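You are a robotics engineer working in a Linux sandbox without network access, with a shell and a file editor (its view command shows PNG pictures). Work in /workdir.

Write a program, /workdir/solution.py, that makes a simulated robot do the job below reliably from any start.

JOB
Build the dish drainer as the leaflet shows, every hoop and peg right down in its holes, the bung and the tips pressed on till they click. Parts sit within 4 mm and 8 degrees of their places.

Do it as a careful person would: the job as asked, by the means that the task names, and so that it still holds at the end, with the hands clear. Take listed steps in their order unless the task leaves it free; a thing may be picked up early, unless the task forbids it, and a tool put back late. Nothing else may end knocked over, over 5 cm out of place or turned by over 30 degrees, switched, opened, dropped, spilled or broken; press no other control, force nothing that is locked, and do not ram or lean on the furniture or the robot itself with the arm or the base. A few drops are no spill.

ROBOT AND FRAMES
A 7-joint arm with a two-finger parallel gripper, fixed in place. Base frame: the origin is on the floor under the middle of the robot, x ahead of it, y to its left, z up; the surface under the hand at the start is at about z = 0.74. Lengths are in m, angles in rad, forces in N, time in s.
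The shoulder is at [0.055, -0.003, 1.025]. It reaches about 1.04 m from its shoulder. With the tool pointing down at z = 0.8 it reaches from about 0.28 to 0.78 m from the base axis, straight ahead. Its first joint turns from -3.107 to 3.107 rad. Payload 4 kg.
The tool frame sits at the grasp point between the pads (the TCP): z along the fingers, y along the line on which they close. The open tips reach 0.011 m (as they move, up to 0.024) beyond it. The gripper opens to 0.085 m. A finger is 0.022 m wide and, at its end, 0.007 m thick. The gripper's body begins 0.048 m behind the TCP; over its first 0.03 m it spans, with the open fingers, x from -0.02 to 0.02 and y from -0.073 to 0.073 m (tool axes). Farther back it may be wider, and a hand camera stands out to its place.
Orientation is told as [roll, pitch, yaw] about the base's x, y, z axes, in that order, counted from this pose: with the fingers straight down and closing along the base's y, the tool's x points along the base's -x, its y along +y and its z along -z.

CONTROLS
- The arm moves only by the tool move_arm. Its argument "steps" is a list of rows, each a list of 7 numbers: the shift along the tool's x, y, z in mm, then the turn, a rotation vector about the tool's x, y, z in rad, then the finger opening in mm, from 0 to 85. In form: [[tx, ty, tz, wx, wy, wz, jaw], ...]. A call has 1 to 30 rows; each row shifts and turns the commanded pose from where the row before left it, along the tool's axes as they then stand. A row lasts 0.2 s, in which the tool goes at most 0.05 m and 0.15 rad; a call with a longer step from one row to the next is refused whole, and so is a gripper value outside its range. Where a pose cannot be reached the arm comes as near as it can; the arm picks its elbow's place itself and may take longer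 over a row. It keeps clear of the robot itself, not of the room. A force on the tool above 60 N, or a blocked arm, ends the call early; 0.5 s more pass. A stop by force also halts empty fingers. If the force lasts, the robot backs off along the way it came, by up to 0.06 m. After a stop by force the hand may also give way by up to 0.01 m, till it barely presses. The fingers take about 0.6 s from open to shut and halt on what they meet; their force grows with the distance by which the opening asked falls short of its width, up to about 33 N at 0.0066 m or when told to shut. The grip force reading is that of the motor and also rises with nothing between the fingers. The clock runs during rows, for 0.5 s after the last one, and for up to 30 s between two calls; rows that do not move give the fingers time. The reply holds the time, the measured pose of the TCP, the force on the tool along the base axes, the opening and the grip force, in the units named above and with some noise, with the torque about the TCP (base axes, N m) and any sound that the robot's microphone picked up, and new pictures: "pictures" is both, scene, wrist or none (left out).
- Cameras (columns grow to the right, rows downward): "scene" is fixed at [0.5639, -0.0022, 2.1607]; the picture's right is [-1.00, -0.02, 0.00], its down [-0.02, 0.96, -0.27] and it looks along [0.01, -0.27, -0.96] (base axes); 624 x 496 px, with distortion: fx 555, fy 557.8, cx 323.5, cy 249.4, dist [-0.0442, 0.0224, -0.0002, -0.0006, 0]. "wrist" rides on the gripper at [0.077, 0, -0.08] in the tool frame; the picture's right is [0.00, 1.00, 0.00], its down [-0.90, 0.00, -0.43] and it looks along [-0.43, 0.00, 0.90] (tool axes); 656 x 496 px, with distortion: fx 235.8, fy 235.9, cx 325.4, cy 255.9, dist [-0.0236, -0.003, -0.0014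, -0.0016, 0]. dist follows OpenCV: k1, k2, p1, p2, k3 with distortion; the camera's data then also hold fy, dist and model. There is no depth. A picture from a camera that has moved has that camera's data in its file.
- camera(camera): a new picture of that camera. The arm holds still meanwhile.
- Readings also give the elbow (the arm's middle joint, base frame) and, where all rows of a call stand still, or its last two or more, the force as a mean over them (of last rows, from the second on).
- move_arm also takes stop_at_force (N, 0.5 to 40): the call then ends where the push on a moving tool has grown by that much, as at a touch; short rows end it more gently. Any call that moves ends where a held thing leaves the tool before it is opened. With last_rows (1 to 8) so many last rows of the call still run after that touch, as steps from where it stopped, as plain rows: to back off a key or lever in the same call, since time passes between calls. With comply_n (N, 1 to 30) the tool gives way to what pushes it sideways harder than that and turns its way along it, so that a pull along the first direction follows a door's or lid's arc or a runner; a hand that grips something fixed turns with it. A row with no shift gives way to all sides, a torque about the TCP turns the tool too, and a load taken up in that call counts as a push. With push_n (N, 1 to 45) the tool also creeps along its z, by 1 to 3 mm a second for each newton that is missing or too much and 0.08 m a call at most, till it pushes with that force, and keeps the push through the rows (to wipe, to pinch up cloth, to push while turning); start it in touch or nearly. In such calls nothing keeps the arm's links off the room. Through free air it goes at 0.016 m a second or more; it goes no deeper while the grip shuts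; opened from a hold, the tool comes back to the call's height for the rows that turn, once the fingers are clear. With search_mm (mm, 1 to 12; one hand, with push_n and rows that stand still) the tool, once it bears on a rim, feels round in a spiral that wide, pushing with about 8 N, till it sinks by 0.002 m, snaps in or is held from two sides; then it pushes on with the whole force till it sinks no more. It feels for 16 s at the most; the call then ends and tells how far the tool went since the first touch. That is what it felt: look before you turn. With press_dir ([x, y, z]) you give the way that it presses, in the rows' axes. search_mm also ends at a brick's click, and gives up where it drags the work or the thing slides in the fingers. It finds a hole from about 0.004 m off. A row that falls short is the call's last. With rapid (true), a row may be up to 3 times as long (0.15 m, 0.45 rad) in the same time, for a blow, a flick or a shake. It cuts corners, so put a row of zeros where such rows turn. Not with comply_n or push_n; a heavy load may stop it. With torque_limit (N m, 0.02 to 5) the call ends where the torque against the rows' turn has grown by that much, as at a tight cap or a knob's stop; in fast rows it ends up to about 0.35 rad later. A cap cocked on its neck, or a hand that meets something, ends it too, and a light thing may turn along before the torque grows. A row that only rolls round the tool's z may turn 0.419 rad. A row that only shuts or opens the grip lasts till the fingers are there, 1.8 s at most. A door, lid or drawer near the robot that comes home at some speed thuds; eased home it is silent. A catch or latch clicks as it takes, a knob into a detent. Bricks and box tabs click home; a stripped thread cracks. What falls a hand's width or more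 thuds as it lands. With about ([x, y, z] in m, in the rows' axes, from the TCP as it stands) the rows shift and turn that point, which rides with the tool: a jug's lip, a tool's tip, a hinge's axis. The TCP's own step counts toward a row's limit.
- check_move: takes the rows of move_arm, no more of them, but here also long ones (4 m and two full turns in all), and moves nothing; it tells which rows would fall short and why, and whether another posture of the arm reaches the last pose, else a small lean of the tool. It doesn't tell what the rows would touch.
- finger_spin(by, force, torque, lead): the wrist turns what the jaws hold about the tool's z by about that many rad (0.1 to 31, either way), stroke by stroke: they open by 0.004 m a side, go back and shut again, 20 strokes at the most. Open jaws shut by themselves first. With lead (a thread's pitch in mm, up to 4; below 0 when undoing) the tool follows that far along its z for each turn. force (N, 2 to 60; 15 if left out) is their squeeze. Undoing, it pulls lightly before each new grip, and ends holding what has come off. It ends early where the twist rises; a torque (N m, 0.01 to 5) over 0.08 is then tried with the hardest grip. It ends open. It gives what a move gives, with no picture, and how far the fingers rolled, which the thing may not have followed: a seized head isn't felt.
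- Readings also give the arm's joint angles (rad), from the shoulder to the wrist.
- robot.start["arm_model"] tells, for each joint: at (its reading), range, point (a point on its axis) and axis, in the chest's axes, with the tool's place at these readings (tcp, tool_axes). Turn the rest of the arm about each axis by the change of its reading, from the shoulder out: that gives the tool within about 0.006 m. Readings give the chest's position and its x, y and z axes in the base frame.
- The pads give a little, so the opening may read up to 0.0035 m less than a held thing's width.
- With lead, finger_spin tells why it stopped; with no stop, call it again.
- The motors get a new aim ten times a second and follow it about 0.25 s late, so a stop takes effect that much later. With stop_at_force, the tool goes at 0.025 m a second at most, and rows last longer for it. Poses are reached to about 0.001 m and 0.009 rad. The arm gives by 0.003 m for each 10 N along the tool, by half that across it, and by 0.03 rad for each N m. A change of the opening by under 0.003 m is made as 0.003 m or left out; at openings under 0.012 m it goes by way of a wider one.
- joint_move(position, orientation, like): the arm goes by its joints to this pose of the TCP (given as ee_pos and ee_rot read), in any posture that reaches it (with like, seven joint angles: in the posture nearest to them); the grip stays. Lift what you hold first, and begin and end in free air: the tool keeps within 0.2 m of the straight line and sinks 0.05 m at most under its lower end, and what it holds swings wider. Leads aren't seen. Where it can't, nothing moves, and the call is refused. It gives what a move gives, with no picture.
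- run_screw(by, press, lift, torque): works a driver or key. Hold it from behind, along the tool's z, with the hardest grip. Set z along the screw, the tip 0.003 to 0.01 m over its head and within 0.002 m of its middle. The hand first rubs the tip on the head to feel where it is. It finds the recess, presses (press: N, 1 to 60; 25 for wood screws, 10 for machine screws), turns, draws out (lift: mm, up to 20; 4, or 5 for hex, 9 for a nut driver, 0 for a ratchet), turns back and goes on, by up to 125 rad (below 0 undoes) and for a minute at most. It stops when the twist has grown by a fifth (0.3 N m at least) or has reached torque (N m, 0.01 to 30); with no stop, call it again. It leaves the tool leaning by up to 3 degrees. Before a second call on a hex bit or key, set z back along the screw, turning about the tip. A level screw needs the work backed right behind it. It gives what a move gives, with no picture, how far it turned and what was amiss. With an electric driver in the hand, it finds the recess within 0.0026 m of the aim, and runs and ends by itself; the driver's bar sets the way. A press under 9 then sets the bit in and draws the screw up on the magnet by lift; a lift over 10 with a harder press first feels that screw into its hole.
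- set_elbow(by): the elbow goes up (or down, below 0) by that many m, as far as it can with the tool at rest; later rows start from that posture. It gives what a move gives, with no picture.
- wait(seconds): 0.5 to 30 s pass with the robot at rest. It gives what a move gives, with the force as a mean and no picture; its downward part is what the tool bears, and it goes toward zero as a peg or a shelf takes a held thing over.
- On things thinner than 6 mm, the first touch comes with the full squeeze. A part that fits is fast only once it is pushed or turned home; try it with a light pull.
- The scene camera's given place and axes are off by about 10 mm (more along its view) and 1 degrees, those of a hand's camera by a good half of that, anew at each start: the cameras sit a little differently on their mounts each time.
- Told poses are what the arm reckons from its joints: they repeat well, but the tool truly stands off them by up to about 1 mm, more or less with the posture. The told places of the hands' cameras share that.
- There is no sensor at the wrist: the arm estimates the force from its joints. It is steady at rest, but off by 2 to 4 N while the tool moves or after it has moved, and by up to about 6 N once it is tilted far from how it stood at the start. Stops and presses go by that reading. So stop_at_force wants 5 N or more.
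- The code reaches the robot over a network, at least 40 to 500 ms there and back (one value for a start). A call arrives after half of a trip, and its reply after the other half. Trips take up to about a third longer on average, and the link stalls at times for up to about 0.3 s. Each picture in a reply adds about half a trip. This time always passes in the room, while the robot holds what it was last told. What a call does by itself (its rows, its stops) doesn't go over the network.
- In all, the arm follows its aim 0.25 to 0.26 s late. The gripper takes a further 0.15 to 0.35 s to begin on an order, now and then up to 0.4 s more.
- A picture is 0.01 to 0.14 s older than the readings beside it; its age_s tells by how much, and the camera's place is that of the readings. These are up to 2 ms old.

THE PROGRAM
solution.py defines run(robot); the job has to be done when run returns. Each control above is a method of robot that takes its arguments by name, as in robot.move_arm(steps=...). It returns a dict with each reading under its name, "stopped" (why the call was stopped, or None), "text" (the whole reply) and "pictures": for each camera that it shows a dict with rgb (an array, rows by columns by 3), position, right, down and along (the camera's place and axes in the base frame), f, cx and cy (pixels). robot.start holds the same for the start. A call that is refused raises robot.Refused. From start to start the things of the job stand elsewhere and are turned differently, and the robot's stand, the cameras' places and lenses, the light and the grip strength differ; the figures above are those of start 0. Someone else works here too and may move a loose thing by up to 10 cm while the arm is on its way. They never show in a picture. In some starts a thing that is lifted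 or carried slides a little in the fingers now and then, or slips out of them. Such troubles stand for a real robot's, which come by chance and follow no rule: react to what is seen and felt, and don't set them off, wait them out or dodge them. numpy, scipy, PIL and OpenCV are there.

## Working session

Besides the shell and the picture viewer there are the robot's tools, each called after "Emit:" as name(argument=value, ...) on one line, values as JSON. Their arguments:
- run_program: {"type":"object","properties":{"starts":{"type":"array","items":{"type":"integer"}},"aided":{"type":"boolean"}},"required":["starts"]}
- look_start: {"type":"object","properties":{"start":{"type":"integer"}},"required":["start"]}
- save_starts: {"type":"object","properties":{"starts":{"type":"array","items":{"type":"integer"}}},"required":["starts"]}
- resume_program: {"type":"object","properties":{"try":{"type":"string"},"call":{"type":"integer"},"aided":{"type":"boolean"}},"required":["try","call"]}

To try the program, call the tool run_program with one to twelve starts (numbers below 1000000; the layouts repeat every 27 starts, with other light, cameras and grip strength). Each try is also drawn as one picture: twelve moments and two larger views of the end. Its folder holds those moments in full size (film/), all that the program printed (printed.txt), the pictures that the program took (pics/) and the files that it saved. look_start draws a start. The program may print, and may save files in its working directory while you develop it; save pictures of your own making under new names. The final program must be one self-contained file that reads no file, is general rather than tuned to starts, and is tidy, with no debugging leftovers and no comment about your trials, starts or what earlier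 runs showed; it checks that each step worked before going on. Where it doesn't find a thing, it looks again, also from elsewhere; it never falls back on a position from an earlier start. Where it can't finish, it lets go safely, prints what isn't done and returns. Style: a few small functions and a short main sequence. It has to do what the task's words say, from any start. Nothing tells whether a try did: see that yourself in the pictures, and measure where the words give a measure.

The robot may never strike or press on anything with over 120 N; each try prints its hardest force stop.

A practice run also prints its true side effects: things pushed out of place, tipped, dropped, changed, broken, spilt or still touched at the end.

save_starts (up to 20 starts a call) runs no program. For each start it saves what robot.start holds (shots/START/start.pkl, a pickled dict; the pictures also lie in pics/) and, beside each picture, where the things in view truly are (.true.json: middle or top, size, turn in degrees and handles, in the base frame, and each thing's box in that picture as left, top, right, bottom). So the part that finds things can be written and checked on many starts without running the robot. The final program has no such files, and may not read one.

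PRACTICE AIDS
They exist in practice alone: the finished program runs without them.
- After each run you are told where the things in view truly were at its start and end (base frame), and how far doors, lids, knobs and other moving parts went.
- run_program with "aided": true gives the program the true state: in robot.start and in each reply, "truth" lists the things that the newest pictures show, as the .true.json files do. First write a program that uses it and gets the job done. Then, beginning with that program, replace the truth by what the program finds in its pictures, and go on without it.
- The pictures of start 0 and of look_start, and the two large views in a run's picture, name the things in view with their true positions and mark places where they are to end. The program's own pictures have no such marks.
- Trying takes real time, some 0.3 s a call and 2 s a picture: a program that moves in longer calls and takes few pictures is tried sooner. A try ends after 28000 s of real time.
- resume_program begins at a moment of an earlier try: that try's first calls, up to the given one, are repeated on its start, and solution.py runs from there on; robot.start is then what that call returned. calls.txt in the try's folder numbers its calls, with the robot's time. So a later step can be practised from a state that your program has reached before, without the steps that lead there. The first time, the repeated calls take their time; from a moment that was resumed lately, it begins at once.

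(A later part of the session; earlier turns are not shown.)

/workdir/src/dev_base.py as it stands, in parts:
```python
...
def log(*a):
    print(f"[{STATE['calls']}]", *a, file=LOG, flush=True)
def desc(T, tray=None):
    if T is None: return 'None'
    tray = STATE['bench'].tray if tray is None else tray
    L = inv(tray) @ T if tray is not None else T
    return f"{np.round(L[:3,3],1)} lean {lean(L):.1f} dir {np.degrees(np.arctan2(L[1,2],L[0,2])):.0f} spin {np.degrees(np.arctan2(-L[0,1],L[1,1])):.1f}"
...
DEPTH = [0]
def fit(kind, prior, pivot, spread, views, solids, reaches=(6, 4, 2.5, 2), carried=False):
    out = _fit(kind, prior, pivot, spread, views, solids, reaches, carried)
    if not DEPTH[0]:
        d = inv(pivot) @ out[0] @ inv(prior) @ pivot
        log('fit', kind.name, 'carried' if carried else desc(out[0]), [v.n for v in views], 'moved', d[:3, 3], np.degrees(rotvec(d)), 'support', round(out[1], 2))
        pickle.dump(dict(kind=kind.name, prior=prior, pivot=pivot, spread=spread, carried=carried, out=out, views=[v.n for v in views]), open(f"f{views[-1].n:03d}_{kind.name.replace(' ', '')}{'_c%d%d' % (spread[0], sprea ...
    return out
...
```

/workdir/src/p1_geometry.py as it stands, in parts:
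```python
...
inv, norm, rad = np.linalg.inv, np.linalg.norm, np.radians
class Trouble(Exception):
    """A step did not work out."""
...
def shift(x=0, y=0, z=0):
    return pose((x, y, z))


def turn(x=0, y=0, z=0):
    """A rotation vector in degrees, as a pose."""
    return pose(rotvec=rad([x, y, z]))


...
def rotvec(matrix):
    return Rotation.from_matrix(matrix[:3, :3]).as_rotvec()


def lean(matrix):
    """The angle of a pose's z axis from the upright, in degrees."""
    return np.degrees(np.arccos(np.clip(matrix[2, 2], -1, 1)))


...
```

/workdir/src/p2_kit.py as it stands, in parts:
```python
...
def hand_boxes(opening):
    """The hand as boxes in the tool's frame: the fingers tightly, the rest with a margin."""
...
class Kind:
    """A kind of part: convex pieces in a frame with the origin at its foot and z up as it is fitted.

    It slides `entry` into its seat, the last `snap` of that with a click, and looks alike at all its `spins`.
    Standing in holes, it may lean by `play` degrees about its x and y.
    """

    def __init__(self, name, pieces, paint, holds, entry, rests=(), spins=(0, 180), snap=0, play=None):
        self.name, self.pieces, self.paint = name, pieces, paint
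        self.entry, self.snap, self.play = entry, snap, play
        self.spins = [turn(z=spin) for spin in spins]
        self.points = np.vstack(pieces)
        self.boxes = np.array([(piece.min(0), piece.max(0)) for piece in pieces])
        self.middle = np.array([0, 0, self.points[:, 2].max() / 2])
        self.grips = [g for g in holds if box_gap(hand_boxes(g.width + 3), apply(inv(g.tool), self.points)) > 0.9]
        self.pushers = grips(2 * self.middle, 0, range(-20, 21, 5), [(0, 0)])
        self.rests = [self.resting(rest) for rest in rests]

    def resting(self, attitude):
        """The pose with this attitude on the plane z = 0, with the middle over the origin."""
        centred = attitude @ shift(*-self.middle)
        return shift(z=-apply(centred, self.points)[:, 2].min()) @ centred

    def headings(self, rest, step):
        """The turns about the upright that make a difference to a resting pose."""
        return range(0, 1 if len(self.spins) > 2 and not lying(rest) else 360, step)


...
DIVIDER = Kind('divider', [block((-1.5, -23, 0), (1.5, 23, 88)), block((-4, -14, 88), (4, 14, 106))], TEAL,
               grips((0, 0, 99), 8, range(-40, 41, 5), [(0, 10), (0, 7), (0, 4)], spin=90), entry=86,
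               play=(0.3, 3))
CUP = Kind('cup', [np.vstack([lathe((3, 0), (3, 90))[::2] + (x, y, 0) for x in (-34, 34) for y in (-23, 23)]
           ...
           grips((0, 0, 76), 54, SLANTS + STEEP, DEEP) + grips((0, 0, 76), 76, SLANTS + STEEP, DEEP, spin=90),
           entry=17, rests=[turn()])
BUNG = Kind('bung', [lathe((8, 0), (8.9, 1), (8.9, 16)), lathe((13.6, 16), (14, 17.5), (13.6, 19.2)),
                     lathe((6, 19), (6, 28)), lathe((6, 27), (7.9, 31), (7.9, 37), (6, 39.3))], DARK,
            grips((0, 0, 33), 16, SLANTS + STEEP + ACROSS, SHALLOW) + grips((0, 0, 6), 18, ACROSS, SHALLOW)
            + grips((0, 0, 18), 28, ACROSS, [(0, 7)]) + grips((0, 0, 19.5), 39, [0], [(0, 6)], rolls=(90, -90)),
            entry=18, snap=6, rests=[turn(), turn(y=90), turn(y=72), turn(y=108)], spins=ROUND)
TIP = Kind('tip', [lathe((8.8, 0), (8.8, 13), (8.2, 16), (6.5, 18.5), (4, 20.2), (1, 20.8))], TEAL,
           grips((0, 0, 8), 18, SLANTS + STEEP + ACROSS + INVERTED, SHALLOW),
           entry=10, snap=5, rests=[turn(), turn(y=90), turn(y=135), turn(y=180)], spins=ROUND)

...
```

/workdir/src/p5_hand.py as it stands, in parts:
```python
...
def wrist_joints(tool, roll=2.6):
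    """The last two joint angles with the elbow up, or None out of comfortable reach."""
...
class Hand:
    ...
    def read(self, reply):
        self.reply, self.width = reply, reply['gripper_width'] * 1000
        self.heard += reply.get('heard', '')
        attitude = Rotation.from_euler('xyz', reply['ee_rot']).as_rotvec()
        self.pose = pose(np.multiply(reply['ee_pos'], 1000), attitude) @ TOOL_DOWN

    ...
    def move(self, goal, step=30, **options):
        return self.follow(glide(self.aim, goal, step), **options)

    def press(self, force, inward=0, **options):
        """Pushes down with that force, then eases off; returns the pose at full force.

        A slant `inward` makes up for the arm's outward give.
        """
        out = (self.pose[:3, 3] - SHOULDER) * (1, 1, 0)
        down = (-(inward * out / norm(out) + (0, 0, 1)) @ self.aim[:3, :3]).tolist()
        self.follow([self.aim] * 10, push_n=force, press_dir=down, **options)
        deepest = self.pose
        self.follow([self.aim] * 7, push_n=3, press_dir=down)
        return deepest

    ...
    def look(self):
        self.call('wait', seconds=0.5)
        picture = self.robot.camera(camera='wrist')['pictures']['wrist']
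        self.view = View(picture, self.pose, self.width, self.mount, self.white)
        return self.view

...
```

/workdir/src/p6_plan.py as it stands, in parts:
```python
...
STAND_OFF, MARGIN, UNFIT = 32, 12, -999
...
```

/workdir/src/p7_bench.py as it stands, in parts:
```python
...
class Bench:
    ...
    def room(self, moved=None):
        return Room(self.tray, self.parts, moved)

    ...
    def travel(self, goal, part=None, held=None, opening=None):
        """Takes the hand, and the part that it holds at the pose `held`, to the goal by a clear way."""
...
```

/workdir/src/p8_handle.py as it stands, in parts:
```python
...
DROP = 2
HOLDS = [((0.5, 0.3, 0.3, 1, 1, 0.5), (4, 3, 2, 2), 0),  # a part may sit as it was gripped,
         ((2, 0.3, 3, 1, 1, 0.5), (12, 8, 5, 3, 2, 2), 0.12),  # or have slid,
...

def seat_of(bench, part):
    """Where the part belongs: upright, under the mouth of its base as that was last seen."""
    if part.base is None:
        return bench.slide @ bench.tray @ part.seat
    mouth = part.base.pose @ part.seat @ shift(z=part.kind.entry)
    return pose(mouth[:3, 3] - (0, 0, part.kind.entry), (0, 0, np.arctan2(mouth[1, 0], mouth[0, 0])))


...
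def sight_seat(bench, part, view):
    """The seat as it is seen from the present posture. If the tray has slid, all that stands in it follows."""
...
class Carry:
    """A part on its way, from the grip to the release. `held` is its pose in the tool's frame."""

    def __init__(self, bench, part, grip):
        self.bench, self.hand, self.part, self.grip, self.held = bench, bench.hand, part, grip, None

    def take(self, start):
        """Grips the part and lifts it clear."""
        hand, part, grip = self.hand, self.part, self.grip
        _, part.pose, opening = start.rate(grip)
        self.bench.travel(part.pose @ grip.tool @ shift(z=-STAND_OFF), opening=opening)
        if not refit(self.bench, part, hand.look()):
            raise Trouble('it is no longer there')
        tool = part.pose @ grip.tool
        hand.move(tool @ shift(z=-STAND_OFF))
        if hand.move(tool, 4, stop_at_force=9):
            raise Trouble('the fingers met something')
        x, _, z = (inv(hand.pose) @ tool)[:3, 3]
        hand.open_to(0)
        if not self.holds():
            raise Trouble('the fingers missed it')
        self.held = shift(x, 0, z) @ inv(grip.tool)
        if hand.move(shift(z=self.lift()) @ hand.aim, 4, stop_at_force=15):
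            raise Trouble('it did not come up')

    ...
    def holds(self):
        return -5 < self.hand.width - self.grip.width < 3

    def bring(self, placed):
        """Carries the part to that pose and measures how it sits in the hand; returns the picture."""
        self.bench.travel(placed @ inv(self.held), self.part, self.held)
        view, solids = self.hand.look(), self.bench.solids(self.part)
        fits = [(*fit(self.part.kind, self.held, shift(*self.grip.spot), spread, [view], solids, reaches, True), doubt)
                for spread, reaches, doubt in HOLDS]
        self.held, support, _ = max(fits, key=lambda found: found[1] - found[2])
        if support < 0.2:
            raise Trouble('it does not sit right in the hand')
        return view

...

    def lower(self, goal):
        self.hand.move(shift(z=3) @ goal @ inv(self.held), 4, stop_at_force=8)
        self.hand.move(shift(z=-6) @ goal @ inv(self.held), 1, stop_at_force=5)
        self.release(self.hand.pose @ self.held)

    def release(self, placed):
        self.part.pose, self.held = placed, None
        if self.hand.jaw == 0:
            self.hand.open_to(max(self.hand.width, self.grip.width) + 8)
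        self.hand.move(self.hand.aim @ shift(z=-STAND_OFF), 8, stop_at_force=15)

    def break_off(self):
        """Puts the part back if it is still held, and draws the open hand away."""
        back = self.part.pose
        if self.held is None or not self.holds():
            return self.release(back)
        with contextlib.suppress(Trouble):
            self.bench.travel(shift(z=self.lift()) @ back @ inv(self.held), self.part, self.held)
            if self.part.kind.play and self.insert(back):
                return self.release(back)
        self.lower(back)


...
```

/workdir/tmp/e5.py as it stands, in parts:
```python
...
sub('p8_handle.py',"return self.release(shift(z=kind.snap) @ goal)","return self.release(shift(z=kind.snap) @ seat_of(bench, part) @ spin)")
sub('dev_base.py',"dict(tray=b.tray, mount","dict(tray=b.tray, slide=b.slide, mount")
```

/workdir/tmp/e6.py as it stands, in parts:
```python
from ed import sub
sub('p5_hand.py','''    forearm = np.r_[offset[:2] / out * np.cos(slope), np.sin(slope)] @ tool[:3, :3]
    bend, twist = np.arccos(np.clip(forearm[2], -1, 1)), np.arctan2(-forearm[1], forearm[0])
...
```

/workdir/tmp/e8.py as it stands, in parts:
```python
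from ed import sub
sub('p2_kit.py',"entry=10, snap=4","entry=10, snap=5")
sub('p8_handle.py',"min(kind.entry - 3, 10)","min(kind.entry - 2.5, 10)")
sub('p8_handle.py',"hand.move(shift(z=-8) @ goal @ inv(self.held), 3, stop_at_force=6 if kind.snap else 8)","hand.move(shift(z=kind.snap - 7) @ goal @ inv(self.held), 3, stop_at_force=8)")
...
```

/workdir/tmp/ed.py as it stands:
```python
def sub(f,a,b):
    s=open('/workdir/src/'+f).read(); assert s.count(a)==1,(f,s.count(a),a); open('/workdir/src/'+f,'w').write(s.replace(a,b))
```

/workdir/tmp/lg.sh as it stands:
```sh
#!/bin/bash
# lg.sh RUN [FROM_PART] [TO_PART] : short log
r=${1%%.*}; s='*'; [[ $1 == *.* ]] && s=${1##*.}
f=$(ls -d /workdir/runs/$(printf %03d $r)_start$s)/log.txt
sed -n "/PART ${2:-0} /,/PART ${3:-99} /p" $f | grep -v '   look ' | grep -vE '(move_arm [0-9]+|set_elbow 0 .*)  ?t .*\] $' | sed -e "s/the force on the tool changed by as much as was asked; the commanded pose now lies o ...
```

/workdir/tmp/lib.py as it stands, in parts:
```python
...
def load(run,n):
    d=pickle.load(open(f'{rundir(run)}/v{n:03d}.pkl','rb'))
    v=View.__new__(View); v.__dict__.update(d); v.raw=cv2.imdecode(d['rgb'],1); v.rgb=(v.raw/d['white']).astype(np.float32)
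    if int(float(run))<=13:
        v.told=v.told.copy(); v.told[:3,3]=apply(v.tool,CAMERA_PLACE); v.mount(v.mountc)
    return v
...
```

```bash
cd /workdir; cat > tmp/e9.py <<'E'
from ed import sub
f='p8_handle.py'
s=open('/workdir/src/'+f).read()
a=s.index("HOLDS = ["); b=s.index("def seat_of")
s=s[:a]+'''# How a part may sit in the hand: its move since the grip, the spread and reaches of the fit, and the doubt.
HOLDS = [(shift(), (0.5, 0.3, 0.3, 1, 1, 0.5), (4, 3, 2, 2), 0),
         (shift(), (2, 0.3, 3, 1, 1, 0.5), (12, 8, 5, 3, 2, 2), 0.12),
         (shift(), (2, 0.3, 3, 2, 6, 0.5), (12, 8, 5, 3, 2, 2), 0.22)]
SLIDES = [(shift(x, 0, z) @ turn(x=roll), (2, 0.3, 3, 1, 1.5, 0.5), (5, 3, 2, 2), 0.03)
          for x, z, roll in itertools.product((-5, 0, 5), (-6, 0, 6), (-1.5, 0, 1.5))]
AIMS = sorted(((3 * a + 1.5 * b, 2.6 * b) for a in range(-2, 3) for b in range(-2, 3) if abs(a + b) <= 2), key=norm)


'''+s[b:]
a=s.index("    def bring(self"); b=s.index("    def lower(self")
s=s[:a]+'''    def measure(self, views, holds):
        """Finds how the part sits in the hand; returns whether that is as it was gripped."""
        pivot, solids = shift(*self.grip.spot), self.bench.solids(self.part)
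        fits = [(*fit(self.part.kind, pivot @ move @ inv(pivot) @ self.gripped, pivot, spread, views, solids,
                      reaches, True), doubt) for move, spread, reaches, doubt in holds]
        self.held, self.support, doubt = max(fits, key=lambda found: found[1] - found[2])
        log('held', self.held[:3, 3] - self.gripped[:3, 3], np.degrees(rotvec(self.held @ inv(self.gripped))), round(self.support, 2), doubt)
        return doubt == 0 and self.support > 0.35

    def show(self, placed, thorough=False):
        """Carries the part next to that pose and measures it there, from more sides if in doubt; returns a picture."""
        views = []
        for tool in self.poses_round(placed @ inv(self.gripped)):
            self.bench.travel(tool, self.part, self.gripped)
            views.append(self.hand.look())
            if not thorough and len(views) == 1 and self.measure(views, HOLDS):
                return views[0]
        self.measure(views, HOLDS + SLIDES)
        if not self.holds() or self.support < 0.2:
            raise Trouble('it does not sit right in the hand')
        return views[0]

    def poses_round(self, tool):
        """Up to three clear poses near `tool`; in the first, if there is room, the part does not hide its seat."""
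        room, boxes, (x, y) = self.bench.room(self.part), hand_boxes(self.hand.width), tool[:2, 1]

        def gap(other):
            return min(room.gap(other, boxes), room.gap(other @ self.gripped, self.part.kind.boxes))

        def moved(along, side, up):
            return shift(side * x - along * y, side * y + along * x, up) @ tool

        side = max((22, -22), key=lambda side: gap(moved(0, side, 0)) if wrist_joints(moved(0, side, 0)) else UNFIT)
        others = [moved(0, side, 0), moved(16, side / 2, 15), moved(-16, side / 2, 15), moved(0, -side, 0)]
        return [other for other in others if wrist_joints(other) and gap(other) > 5][:2] + [tool]

    def enters(self, goal):
        """Lowers the part as far as it goes without a click; returns whether its hole has caught it."""
        hand, kind = self.hand, self.part.kind
        hand.move(shift(z=kind.snap - 7) @ goal @ inv(self.held), 3, stop_at_force=8)
        log('touch', desc(inv(goal) @ hand.pose @ self.held, np.eye(4)))
        height = (hand.pose @ self.held - goal)[2, 3]
        if height > kind.snap + 2 and (height < kind.caught or not kind.play) and self.holds():
            height = (hand.press(10) @ self.held - goal)[2, 3]
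            log('pressed', [0, 0, round(float(height), 1)], 'lean')
        if not self.holds():
            raise Trouble('it slipped out')
        return height < kind.caught

    def insert(self, goal, aims):
        """Tries the part at these offsets from the goal, lifting it between them; returns whether it is in."""
        hand = self.hand
        for aim in aims:
            hover = shift(*aim, self.part.kind.entry + 12) @ goal @ inv(self.held)
            hand.move(hover, 10)
            if self.enters(shift(*aim) @ goal):
                return True
            hand.move(shift(z=(hover - hand.aim)[2, 3]) @ hand.aim, 4, stop_at_force=15)
        return False

    def put_in(self, goal):
        """Takes the part to its seat and sets it in, looking again and feeling farther round if it does not enter."""
        bench, hand, part, kind = self.bench, self.hand, self.part, self.part.kind
        spin = inv(seat_of(bench, part)) @ goal
        for tries in (1, 7, 19):
            goal = sight_seat(bench, part, self.show(shift(z=kind.entry + 12) @ goal, tries > 1)) @ spin
            if self.insert(goal, AIMS[:tries]):
                if kind is BUNG and lean(self.held) > 145:
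                    hand.press(24, inward=0.2)
                    log('pushed', desc(inv(goal) @ hand.pose @ self.held, np.eye(4)))
                return self.release(shift(z=kind.snap * ('snap' not in hand.heard)) @ seat_of(bench, part) @ spin)
        raise Trouble('it does not go in')

    def set_down(self, goal):
        self.show(shift(z=12) @ goal)
        self.hand.move(shift(z=12) @ goal @ inv(self.held), 10)
        self.lower(goal)

'''+s[b:]
open('/workdir/src/'+f,'w').write(s)
sub(f,'''`held` is its pose in the tool's frame."""

    def __init__(self, bench, part, grip):
        self.bench, self.hand, self.part, self.grip, self.held = bench, bench.hand, part, grip, None
''','''Its pose in the tool's frame: `gripped` at first, `held` now."""

    def __init__(self, bench, part, grip):
        self.bench, self.hand, self.part, self.grip = bench, bench.hand, part, grip
        self.gripped, self.held, self.support = None, None, 0
''')
sub(f,"self.held = shift(x, 0, z) @ inv(grip.tool)","self.held = self.gripped = shift(x, 0, z) @ inv(grip.tool)")
sub(f,"self.insert(back):","self.insert(back, AIMS):")
f='p2_kit.py'
sub(f,'''    It slides `entry` into its seat, the last `snap` of that with a click, and looks alike at all its `spins`.
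    Standing in holes, it may lean by `play` degrees about its x and y.
    """

    def __init__(self, name, pieces, paint, holds, entry, rests=(), spins=(0, 180), snap=0, play=None):
        self.name, self.pieces, self.paint = name, pieces, paint
        self.entry, self.snap, self.play = entry, snap, play
''','''    It slides `entry` into its seat, is surely in its hole from `caught` on, and goes the last `snap` with a click.
    It looks alike at all its `spins`. A slender one, standing in holes, may lean by `play` degrees about its x and y.
    """

    def __init__(self, name, pieces, paint, holds, entry, caught=6, snap=0, rests=(), spins=(0, 180), play=None):
        self.name, self.pieces, self.paint = name, pieces, paint
        self.entry, self.caught, self.snap, self.play = entry, caught, snap, play
''')
sub(f,"entry=86,\n               play=(0.3, 3))","entry=86,\n               caught=10, play=(0.3, 3))")
sub(f,"entry=17, rests=[turn()])","entry=17, caught=10, rests=[turn()])")
sub(f,"entry=18, snap=6,","entry=18, caught=10, snap=6,")
sub(f,"entry=10, snap=5,","entry=10, caught=7.5, snap=5,")
f='p5_hand.py'
sub(f,"def press(self, force, inward=0, **options):","def press(self, force, inward=0):")
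sub(f,"push_n=force, press_dir=down, **options)","push_n=force, press_dir=down)")
f='dev_base.py'
sub(f,"    if not DEPTH[0]:\n","    if not DEPTH[0] and spread[4] != 1.5:\n")
E
cd tmp; python3 e9.py; cat t28.py; echo ----; cat t29.py; echo ----; cat t31.py; echo; cat t26.py
```

```text
from lib import *
import sys
run,i=sys.argv[1],int(sys.argv[2])
st=state(run); b=Bench.__new__(Bench); b.slide=np.eye(4); b.tray=st['tray']; b.parts=leaflet_steps()
for p,(T,d) in zip(b.parts,st['parts']): p.pose=T
for p in b.parts[:i]: p.pose=seat_of(b,p)
p=b.parts[i]; room=b.room(p); print(desc(p.pose,b.tray))
def g2(g): return f"({np.degrees(np.arctan2(-g.tool[0,2],-g.tool[2,2])):.0f},{g.spot[0]:.0f},{finger_reach(g.width)-g.spot[2]:.0f},w{g.width})"
for name,T in (('here',p.pose),('seat',seat_of(b,p))):
    s=Station(room,p.kind,T); ok={}
    for g in p.kind.grips:
        if s.rate(g)[0]>-99: ok.setdefault((round(np.degrees(np.arctan2(-g.tool[0,2],-g.tool[2,2]))),g.width),[]).append(round(s.rate(g)[0]-g.cost,1))
    print(name,{k:(len(v),float(max(v))) for k,v in sorted(ok.items())})
print([tuple(np.round((inv(b.tray)@T@shift(*p.kind.middle))[:2,3]).tolist()) for T in resting_places(room,b.tray,p) if lean(T)<5])
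----
from lib import *
import sys
run,i=sys.argv[1],int(sys.argv[2])
st=state(run); b=Bench.__new__(Bench); b.slide=np.eye(4); b.tray=st['tray']; b.parts=leaflet_steps()
for p,(T,d) in zip(b.parts,st['parts']): p.pose=T
for p in b.parts[:i]: p.pose=seat_of(b,p)
p=b.parts[i]; room=b.room(p); print(desc(b.tray)); print(desc(p.pose,b.tray), len(p.kind.grips))
for name,T in (('here',p.pose),('seat',seat_of(b,p))):
    for g in p.kind.grips:
        out=[]
        for sp in p.kind.spins:
            tool=T@sp@g.tool
            out.append((round(norm(wrist_offset(tool))), wrist_joints(tool) and np.round(wrist_joints(tool),1).tolist(), round(room.gap(tool,hand_boxes(min(85,g.width+8))),1), round(room.access(tool,min(85,g.width+8),45),1)))
        print(name,g.width,round(180-lean(g.tool)),out)
----
from lib import *
import sys
run,i=sys.argv[1],int(sys.argv[2])
st=state(run); b=Bench.__new__(Bench); b.slide=np.eye(4); b.tray=st['tray']; b.parts=leaflet_steps()
for p,(T,d) in zip(b.parts,st['parts']): p.pose=T
for p in b.parts[:i]: p.pose=seat_of(b,p)
for p in b.parts[i:]: print(desc(p.pose,b.tray))
p=b.parts[i]; room=b.room(p)
def pit(g): return round(np.degrees(np.arctan2(-g.tool[0,2],-g.tool[2,2])))
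def ok(T):
    s=Station(room,p.kind,T); ok={}
    for g in p.kind.grips:
        if s.rate(g)[0]>-99: ok.setdefault(pit(g),[]).append((int(g.spot[0]),round(finger_reach(g.width)-g.spot[2])))
    return ok
t=time.time()
print('here',ok(p.pose)); print(time.time()-t)
pl=resting_places(room,b.tray,p); print(len(pl))
for T in pl[:9]+pl[45:54]:
    t=time.time(); o=ok(T)
    print(desc(T,b.tray),{k:(v if abs(k)>=125 else len(v)) for k,v in sorted(o.items()) if k>=0},round(time.time()-t,1))

from lib import *
import sys
def show(b,p):
    t=time.time(); steps=[]
    for _ in range(4):
        try: g,here,goal,seats=plan(b,p)
        except Trouble as e: steps.append('FAIL'); break
        s0,T0,o0=here.rate(g); s1,T1,o1=goal.rate(g)
        L=inv(b.tray)@T1
        steps.append(f"[{g.spot[0]:.0f},{finger_reach(g.width)-g.spot[2]:.0f} w{g.width} {180-lean(T0@g.tool):.0f}/{180-lean(T1@g.tool):.0f} s{s0:.1f}/{s1:.1f}"+('' if seats else f" ->{L[0,3]:.0f},{L[1,3]:.0f} l{lean(L):.0f}")+']')
        p.pose=T1
        if seats: break
    return ' '.join(steps)+f' {time.time()-t:.0f}s'
for run in sys.argv[1:]:
    st=state(run); b=Bench.__new__(Bench); b.slide=np.eye(4); b.tray=st['tray']; b.parts=leaflet_steps()
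    if run.startswith('17'): st=pickle.load(open(rundir(run)+'/s00.pkl','rb'))
    for p,(T,d) in zip(b.parts,st['parts']): p.pose=T
    print('--',run,b.tray[:2,3].round())
    for i,p in enumerate(b.parts):
        L=inv(b.tray)@p.pose; d=f"{L[0,3]:.0f},{L[1,3]:.0f} l{lean(L):.0f}"
        r=show(b,p)
        if p.rack is None and (lean(L)>20 or p.kind is CUP) or 'FAIL' in r or '->' in r: print('  ',i,p.kind.name,d,r)
        p.pose=seat_of(b,p)
```

```bash
cd /workdir; bash tmp/lg.sh 23.10 1 2 | head -30; bash tmp/lg.sh 23.4 16 17 | head -40
```

```text
[115] === PART 1 cup
[125] identify cup [268.  92.  21.] [29, 30, 31] -> [270.7  85.6 -24.1] lean 1.2 dir 92 spin -14.8 0.67 1.4s
[125] MISHAP there is no way to grip it
[135] identify cup [268.  96.  21.] [32, 33, 34] -> [270.6  85.9 -24.3] lean 1.3 dir 85 spin 165.2 0.64 1.2s
[135] MISHAP there is no way to grip it
[145] identify cup [268.  96.  21.] [35, 36, 37] -> [270.7  85.7 -24.2] lean 1.5 dir 83 spin 165.5 0.67 1.2s
[145] MISHAP there is no way to grip it
[155] identify cup [268.  96.  21.] [38, 39, 40] -> [270.5  85.9 -24.1] lean 1.4 dir 80 spin 165.7 0.64 1.2s
[155] MISHAP there is no way to grip it
[165] identify cup [268.  92.  21.] [41, 42, 43] -> [270.8  85.7 -24.4] lean 1.2 dir 71 spin -14.6 0.68 1.2s
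[165] MISHAP there is no way to grip it
[175] identify cup [268.  92.  21.] [44, 45, 46] -> [270.7  86.  -24.5] lean 1.4 dir 77 spin 165.4 0.67 1.1s
[175] MISHAP there is no way to grip it
[175] TROUBLE there is no way to grip it Traceback (most recent call last):
  File "solution.py", line 1222, in assemble
    try: _assemble(b, p)
         ~~~~~~~~~^^^^^^
  File "solution.py", line 1102, in assemble
    if not carry_on(bench, part):
           ~~~~~~~~^^^^^^^^^^^^^
  File "solution.py", line 1064, in carry_on
    grip, start, goal, seats = plan(bench, part)
                               ~~~~^^^^^^^^^^^^^
  File "solution.py", line 1204, in plan
    t = time.time(); out = _plan(bench, part); g = out[0]
                           ~~~~~^^^^^^^^^^^^^
  File "solution.py", line 912, in plan
    raise Trouble('there is no way to grip it')
<run_path>.Trouble: there is no way to grip it

[423] === PART 16 tip
[433] identify tip [ 136.  -132.   -13.6] [88, 89, 90] -> [ 135.5 -134.8  -23.6] lean 0.6 dir 166 spin 125.1 0.91 0.8s
[433] MISHAP there is no way to grip it
[443] identify tip [ 136.  -136.   -13.6] [91, 92, 93] -> [ 135.7 -134.6  -23. ] lean 1.1 dir -119 spin 133.2 0.92 0.8s
[443] MISHAP there is no way to grip it
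[454] identify tip [ 136.  -132.   -13.6] [94, 95, 96] -> [ 135.6 -134.7  -23.2] lean 1.2 dir -127 spin 120.0 0.92 0.9s
[454] MISHAP there is no way to grip it
[464] identify tip [ 136.  -136.   -13.6] [97, 98, 99] -> [ 135.6 -134.6  -22.9] lean 1.2 dir -88 spin 130.7 0.91 0.8s
[464] PLAN tip seat11/10 w 18 opening 32 spot [ 7.  0. 20.] pick [ 135.  -131.8    6. ] lean 11.1 dir -80 spin 100.7 | put [139.1  -8.3 121.9] lean 10.0 dir 75 spin -105.0 1.4s
[468] fit tip [ 135.4 -134.6  -22.9] lean 1.2 dir -87 spin 100.8 [100] moved [0.2 0.1 0. ] [-0.  -0.1  0. ] support 0.93
[470]    move_arm 8 {saf: 9} t 1053.2 [ 135.2 -131.5    6.7] F [-0.4, -1.0, 0.7] w 32.1 
[472]    move_arm 7 {saf: 15} t 1056.4 [ 135.  -131.9   30.7] F [-0.8, -0.1, 0.0] w 15.1 
[476] fit tip carried [101] moved [-1.   0.2 -0.2] [ 0.3 -0.4 -0. ] support 0.73
[476] fit tip carried [101] moved [-1.5  0.2  0.4] [-0.  -0.4 -0. ] support 0.74
[476] fit tip carried [101] moved [-1.2  0.2 -0.1] [-0.3 -4.3  0. ] support 0.71
[476] fit peg [140.   -5.4 -17. ] lean 0.2 dir 30 spin -105.0 [101] moved [ 0.4  0.1 -0. ] [-0.2 -0.2 -0. ] support 0.89
[478]    move_arm 8 {saf: 8} t 1068.9 [139.4  -6.8 128.2] F [-1.6, 2.1, -0.5] w 18.1 ["stopped in row 8: FORCE"]
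[478] touch [-1.1 -0.3  6.1] lean 0.2 dir 9 spin 0.0
[480]    move_arm 5 {saf: 15} t 1072.3 [141.1  -2.7 161. ] F [-1.7, 0.6, -1.2] w 25.9 
[482] fit tip [140.8  -5.1  98.8] lean 1.1 dir -152 spin -105.0 [102] moved [-0.1 -0.1  0.8] [-1.1  0.3  0. ] support 0.95
[482] placed [-0.1 -0.1  0.8] lean 1.1 dir 73 spin 0.0 0.953471165027184
[484]    move_arm 9 {saf: 8} t 1078.6 [139.7  -4.4 142.2] F [-1.9, 1.8, 0.4] w 0.0 ["stopped in row 9: FORCE"]
[484] pusher touch [-0.4 -0.9 -0.5] lean 0.2 dir 180 spin -0.1
[485]    move_arm 10 {'push_n': 27} t 1081.2 [139.3  -5.1 136.8] F [-2.5, 1.5, 27.9] w 0.0 ['heard: snap']
[486]    move_arm 7 {'push_n': 3} t 1083.2 [139.6  -5.9 137.3] F [-1.7, 0.6, 2.8] w 0.0 
[486] pushed [ 1.  -0.6 -5.4] lean 0.0 dir -90 spin -0.1
[487]    truth peg tip [140.6  -5.2 109.1] yaw -54.0 tilt 1 [0.872, 0.893]
[487]    truth peg tip [ 269.1 -138.3  -13.9] yaw -135.0 tilt 0 [0.75, 0.771]
[487]    truth peg tip [ 65.5 -75.8 103.1] yaw -105.0 tilt 0 [0.867, 0.888]
[487] === PART 17 tip
```

```bash
cd /workdir/tmp; python3 t28.py 23.10 1; python3 t29.py 23.10 1; grep -E 'identify' ../runs/023_start4/log.txt | head -8;  grep -E 'identify' ../runs/023_start10/log.txt | head -8
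```

```text
[270.7  86.  -24.5] lean 1.4 dir 77 spin 165.4
here {}
seat {(-45, 54): (1, 1.4), (-35, 54): (1, 1.9), (-30, 54): (1, 2.2), (-20, 54): (1, 2.5), (-10, 54): (1, 2.8), (0, 76): (3, 3.9), (10, 54): (1, 2.8), (20, 54): (1, 2.4), (30, 54): (1, 2.0), (35, 54): (1, 1.8), (45, 54): (1, 1.2)}
[(-120.0, -170.0), (-120.0, -170.0), (-120.0, -170.0), (-120.0, -170.0), (-120.0, -170.0), (-120.0, -170.0), (-120.0, -170.0), (-120.0, -170.0), (-60.0, -170.0), (-60.0, -170.0), (-60.0, -170.0), (-60.0, -170.0), (-60.0, -170.0), (-60.0, -170.0), (-60.0, -170.0), (-60.0, -170.0), (0.0, -170.0), (0.0, -170.0), (0.0, -170.0), (0.0, -170.0), (0.0, -170.0), (0.0, -170.0), (0.0, -170.0), (0.0, -170.0), (60.0, -170.0), (60.0, -170.0), (60.0, -170.0), (60.0, -170.0), (360.0, -170.0), (360.0, -170.0), (360.0, -170.0), (360.0, -170.0), (-70.0, -30.0), (-70.0, -30.0), (-70.0, -30.0), (-70.0, -30.0), (-70.0, -30.0), (-70.0, -30.0), (-70.0, -30.0), (-70.0, -30.0), (20.0, -40.0), (20.0, -40.0), (20.0, -40.0), (20.0, -40.0)]
[ 516.7 -431.6  774.1] lean 0.0 dir 0 spin -135.0
[270.7  86.  -24.5] lean 1.4 dir 77 spin 165.4 26
here 54 30 [(797, None, np.float64(2.0), -999), (773, None, np.float64(7.8), -999)]
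here 54 20 [(788, None, np.float64(12.2), -999), (772, None, np.float64(9.4), -999)]
here 54 10 [(781, None, 15, -999), (772, None, np.float64(12.0), -999)]
here 54 0 [(775, None, 15, -999), (775, None, 15, -999)]
here 54 10 [(772, None, np.float64(12.0), -999), (781, None, 15, -999)]
here 54 20 [(772, None, np.float64(9.4), -999), (788, None, 15, -999)]
here 54 30 [(773, None, np.float64(7.8), -999), (797, None, np.float64(7.5), -999)]
here 54 35 [(775, None, np.float64(7.2), -999), (802, None, np.float64(1.5), -999)]
here 54 35 [(802, None, np.float64(-2.0), -999), (775, None, np.float64(7.2), -999)]
here 54 45 [(780, None, np.float64(0.9), -999), (813, None, np.float64(-8.8), -999)]
here 54 45 [(813, None, np.float64(-8.8), -999), (780, None, np.float64(0.9), -999)]
here 54 55 [(787, None, np.float64(-1.8), -999), (825, None, np.float64(-19.0), -999)]
here 54 55 [(825, None, np.float64(-19.0), -999), (787, None, np.float64(-6.2), -999)]
here 76 30 [(923, None, np.float64(-16.3), -999), (614, None, np.float64(-4.1), -999)]
here 76 20 [(877, None, np.float64(-6.9), -999), (666, None, np.float64(-2.4), -999)]
here 76 10 [(827, None, np.float64(-2.0), -999), (720, None, np.float64(-2.4), -999)]
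here 76 0 [(774, None, np.float64(-2.4), -999), (774, None, np.float64(-2.4), -999)]
here 76 10 [(720, None, np.float64(-2.4), -999), (827, None, np.float64(-2.0), -999)]
here 76 20 [(666, [0.9, -0.1], np.float64(-2.4), np.float64(-2.4)), (877, None, np.float64(1.2), -999)]
here 76 30 [(614, [0.5, -0.2], np.float64(-2.4), np.float64(-2.4)), (923, None, np.float64(0.8), -999)]
here 76 35 [(590, [0.3, -0.2], np.float64(-2.4), np.float64(-2.4)), (945, None, np.float64(-9.5), -999)]
here 76 35 [(945, None, np.float64(-9.5), -999), (590, None, np.float64(-11.5), -999)]
here 76 45 [(545, None, np.float64(-1.4), -999), (984, None, np.float64(-19.7), -999)]
here 76 45 [(984, None, np.float64(-19.7), -999), (545, None, np.float64(-14.5), -999)]
here 76 55 [(509, None, np.float64(-8.9), -999), (1019, None, np.float64(-19.7), -999)]
here 76 55 [(1019, None, np.float64(-19.7), -999), (509, None, np.float64(-22.7), -999)]
seat 54 30 [(700, [1.4, -1.4], 15, 15), (740, None, 15, -999)]
seat 54 20 [(700, [1.4, -1.5], 15, 15), (728, None, 15, -999)]
seat 54 10 [(703, [1.4, -1.6], 15, 15), (717, None, 15, -999)]
seat 54 0 [(709, [1.4, -1.7], 15, -999), (709, [1.4, 1.4], 15, -999)]
seat 54 10 [(717, None, 15, -999), (703, [1.4, 1.5], 15, 15)]
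seat 54 20 [(728, None, 15, -999), (700, [1.4, 1.7], 15, 15)]
seat 54 30 [(740, None, 15, -999), (700, [1.4, 1.8], 15, 15)]
seat 54 35 [(747, None, 15, -999), (701, [1.4, 1.8], 15, 15)]
seat 54 35 [(701, [1.4, -1.3], 15, 15), (747, None, 15, -999)]
seat 54 45 [(761, None, 15, -999), (705, [1.5, 1.9], 15, 15)]
seat 54 45 [(705, [1.5, -1.2], 15, 15), (761, None, 15, -999)]
seat 54 55 [(776, None, 15, -999), (712, [1.6, 2.0], 15, -999)]
seat 54 55 [(712, [1.6, -1.2], np.float64(12.1), -999), (776, None, 15, -999)]
seat 76 30 [(549, None, 15, -999), (856, None, np.float64(-16.6), -999)]
seat 76 20 [(600, None, 15, -999), (810, None, np.float64(-1.3), -999)]
seat 76 10 [(654, None, 15, -999), (760, None, np.float64(10.6), -999)]
seat 76 0 [(708, None, 15, -999), (708, [1.4, -0.1], 15, -999)]
seat 76 10 [(760, None, 15, -999), (654, [1.0, -0.2], 15, 15)]
seat 76 20 [(810, None, 15, -999), (600, [0.7, -0.2], 15, 15)]
seat 76 30 [(856, None, 15, -999), (549, [0.3, -0.4], 15, 15)]
seat 76 35 [(878, None, 15, -999), (524, None, 15, -999)]
seat 76 35 [(524, None, 15, -999), (878, None, np.float64(-18.5), -999)]
seat 76 45 [(917, None, np.float64(-24.4), -999), (480, None, 15, -999)]
seat 76 45 [(480, None, 15, -999), (917, None, np.float64(-24.4), -999)]
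seat 76 55 [(952, None, np.float64(-48.0), -999), (445, None, 15, -999)]
seat 76 55 [(445, None, np.float64(8.9), -999), (952, None, np.float64(-48.0), -999)]
[36] identify cup [272.  44.  21.] [8, 9, 10, 11] -> [271.1  43.1 -24.7] lean 1.1 dir 62 spin 154.4 0.63 1.7s
[36] identify bung [  60.  -140.    -4.4] [8, 9, 10, 11] -> [  48.3 -127.3   -8.9] lean 90.4 dir -61 spin -61.0 0.86 4.6s
[36] identify tip [ 456.  -112.   -23.6] [8, 9, 10, 11] -> [ 461.6 -106.1  -25.5] lean 82.4 dir -123 spin -123.8 0.91 3.5s
[36] identify tip [ 320.  -128.   -13.6] [8, 9, 10, 11] -> [ 318.4 -129.9  -23.3] lean 0.6 dir -161 spin 133.9 0.95 3.7s
[36] identify tip [ 136.  -136.   -13.6] [8, 9, 10, 11] -> [ 135.2 -135.3  -23.3] lean 0.5 dir -172 spin 144.6 0.94 3.3s
[36] identify tip [ 268.  -140.   -13.6] [8, 9, 10, 11] -> [ 268.2 -137.8  -23.2] lean 0.8 dir -82 spin 131.5 0.89 3.9s
[45] identify bung [  56.  -140.    -4.4] [12, 13, 14] -> [  48.3 -127.1  -10. ] lean 90.1 dir -60 spin -60.5 0.82 3.1s
[69] identify bung [  -4.  -168.    -4.4] [17, 18, 19] -> [ -13.5 -155.5  -10. ] lean 90.1 dir -45 spin -45.3 0.81 2.4s
[35] identify cup [284.  96.  21.] [8, 9, 10, 11] -> [270.7  87.1 -23.6] lean 0.8 dir -14 spin 165.7 0.65 2.9s
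[35] identify bung [  92.  -160.    -4.4] [8, 9, 10, 11] -> [  73.8 -158.1   -9.3] lean 90.5 dir -9 spin -8.7 0.83 7.4s
[35] identify tip [ 184.  -160.   -13.6] [8, 9, 10, 11] -> [ 182.  -160.3  -23.3] lean 0.8 dir -27 spin 143.4 0.98 3.5s
[35] identify tip [ 268.  -136.   -13.6] [8, 9, 10, 11] -> [ 268.1 -137.1  -23.2] lean 0.8 dir -67 spin 131.7 0.98 3.8s
[35] identify tip [ 316.  -128.   -13.6] [8, 9, 10, 11] -> [ 318.2 -129.1  -23.4] lean 0.7 dir -118 spin 134.9 0.98 2.9s
[35] identify tip [ 432.  -108.   -23.6] [8, 9, 10, 11] -> [ 432.4 -107.5  -11.5] lean 177.1 dir -124 spin 139.8 0.84 2.4s
[44] identify bung [  92.  -160.    -4.4] [12, 13, 14] -> [  73.8 -158.7   -9.3] lean 90.3 dir -8 spin -8.4 0.79 3.5s
[68] identify bung [  64.  -168.    -4.4] [17, 18, 19] -> [  73.5 -155.6  -10.1] lean 90.0 dir -135 spin -134.8 0.81 4.1s
```

```bash
cd /workdir; ls shots | tr '\n' ' '; ls shots/10 shots/10/pics; python3 - <<'E'
import json,glob,numpy as np
np.set_printoptions(precision=0,suppress=True,linewidth=200)
for s in sorted(map(int,[p.split('/')[-1] for p in glob.glob('shots/*')])):
    T=json.load(open(f'shots/{s}/pics/000_scene.true.json'))
    if s==10: print(json.dumps(T)[:1500])
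    break
T=json.load(open('shots/10/pics/000_scene.true.json')); print(json.dumps(T)[:2500])
E
ls runs/023_start10 | grep -v pkl
```

```text
0 1 10 11 12 13 14 15 16 17 18 19 2 20 21 22 23 24 25 26 3 4 5 6 7 8 9 shots/10:
pics
start.pkl

shots/10/pics:
000_scene.json
000_scene.png
000_scene.true.json
000_wrist.json
000_wrist.png
000_wrist.true.json
{"time_s": 0.0, "things": [{"name": "plate hoop", "centre": [0.716, -0.106, 0.803], "size": [0.006, 0.098, 0.099], "yaw": -135.0, "tilt": 0, "foot_top_z": [0.754, 0.853], "box": [217, 341, 250, 364]}, {"name": "plate hoop", "centre": [0.694, -0.128, 0.803], "size": [0.006, 0.098, 0.099], "yaw": -135.0, "tilt": 0, "foot_top_z": [0.754, 0.853], "box": [224, 330, 258, 354]}, {"name": "plate hoop", "centre": [0.671, -0.151, 0.803], "size": [0.006, 0.098, 0.099], "yaw": -135.0, "tilt": 0, "foot_top_z": [0.754, 0.853], "box": [232, 319, 265, 343]}, {"name": "plate hoop", "centre": [0.648, -0.173, 0.803], "size": [0.006, 0.098, 0.099], "yaw": -135.0, "tilt": 0, "foot_top_z": [0.754, 0.853], "box": [240, 309, 273, 333]}, {"name": "plate hoop", "centre": [0.626, -0.196, 0.803], "size": [0.006, 0.098, 0.099], "yaw": -135.0, "tilt": 0, "foot_top_z": [0.754, 0.853], "box": [247, 299, 280, 323]}, {"name": "plate hoop", "centre": [0.603, -0.219, 0.803], "size": [0.006, 0.098, 0.099], "yaw": -135.0, "tilt": 0, "foot_top_z": [0.754, 0.853], "box": [256, 288, 287, 313]}, {"name": "glass peg", "centre": [0.32, -0.551, 0.814], "size": [0.012, 0.012, 0.12], "yaw": -135.0, "tilt": 0, "foot_top_z": [0.754, 0.874], "box": [351, 157, 358, 174]}, {"name": "glass peg", "centre": [0.288, -0.583, 0.814], "size": [0.012, 0.012, 0.12], "yaw": -135.0, "tilt": 0, "foot_top_z": [0.754, 0.874], "box": [361, 145, 367, 163]}, {"name": "glass peg", "centre": [0.255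, -0.616, 0.814], "size": [0.012, 0.012, 0.12], "yaw": -135.0, "tilt": 0, "foot_top_z": [0.754, 0.874], "box": [369, 133, 377, 151]}, {"name": "glass peg", "centre": [0.223, -0.648, 0.814], "size": [0.012, 0.012, 0.12], "yaw": -135.0, "tilt": 0, "foot_top_z": [0.754, 0.874], "box": [377, 121, 386, 140]}, {"name": "tall hoop", "centre": [0.747, -0.252, 0.826], "size": [0.138, 0.006, 0.144], "yaw": -135.0, "tilt": 0, "foot_top_z": [0.754, 0.898], "box": [190, 271, 234, 320]}, {"name": "cutlery cup", "centre": [0.386, -0.685, 0.795], "size": [0.076, 0.054, 0.09], "yaw": -150.0, "tilt": 0, "foot_top_z": [0.75, 0.84], "box": [308, 112, 340, 154]}, {"name": "cup divider", "centre": [0.303, -0.709, 0.807], "size": [0.008, 0.046, 0.106], "yaw": -135.0, "tilt": 2, "foot_top_z": [0.754, 0.86], "box": [342, 106, 357, 131]}, {"name": "peg tip", "centre": [0.274, -0.447, 0.76], "size": [0.018, 0.018, 0.021], "yaw": -135.0, "tilt": 0, "foot_top_z": [0.75, 0.771], "box": [372, 203, 378, 210]}, {"name": "peg tip", "centre": [0.23, -0.524, 0.76], "s
calls.txt
film
film.png
log.txt
pics
printed.txt
solution.py
```

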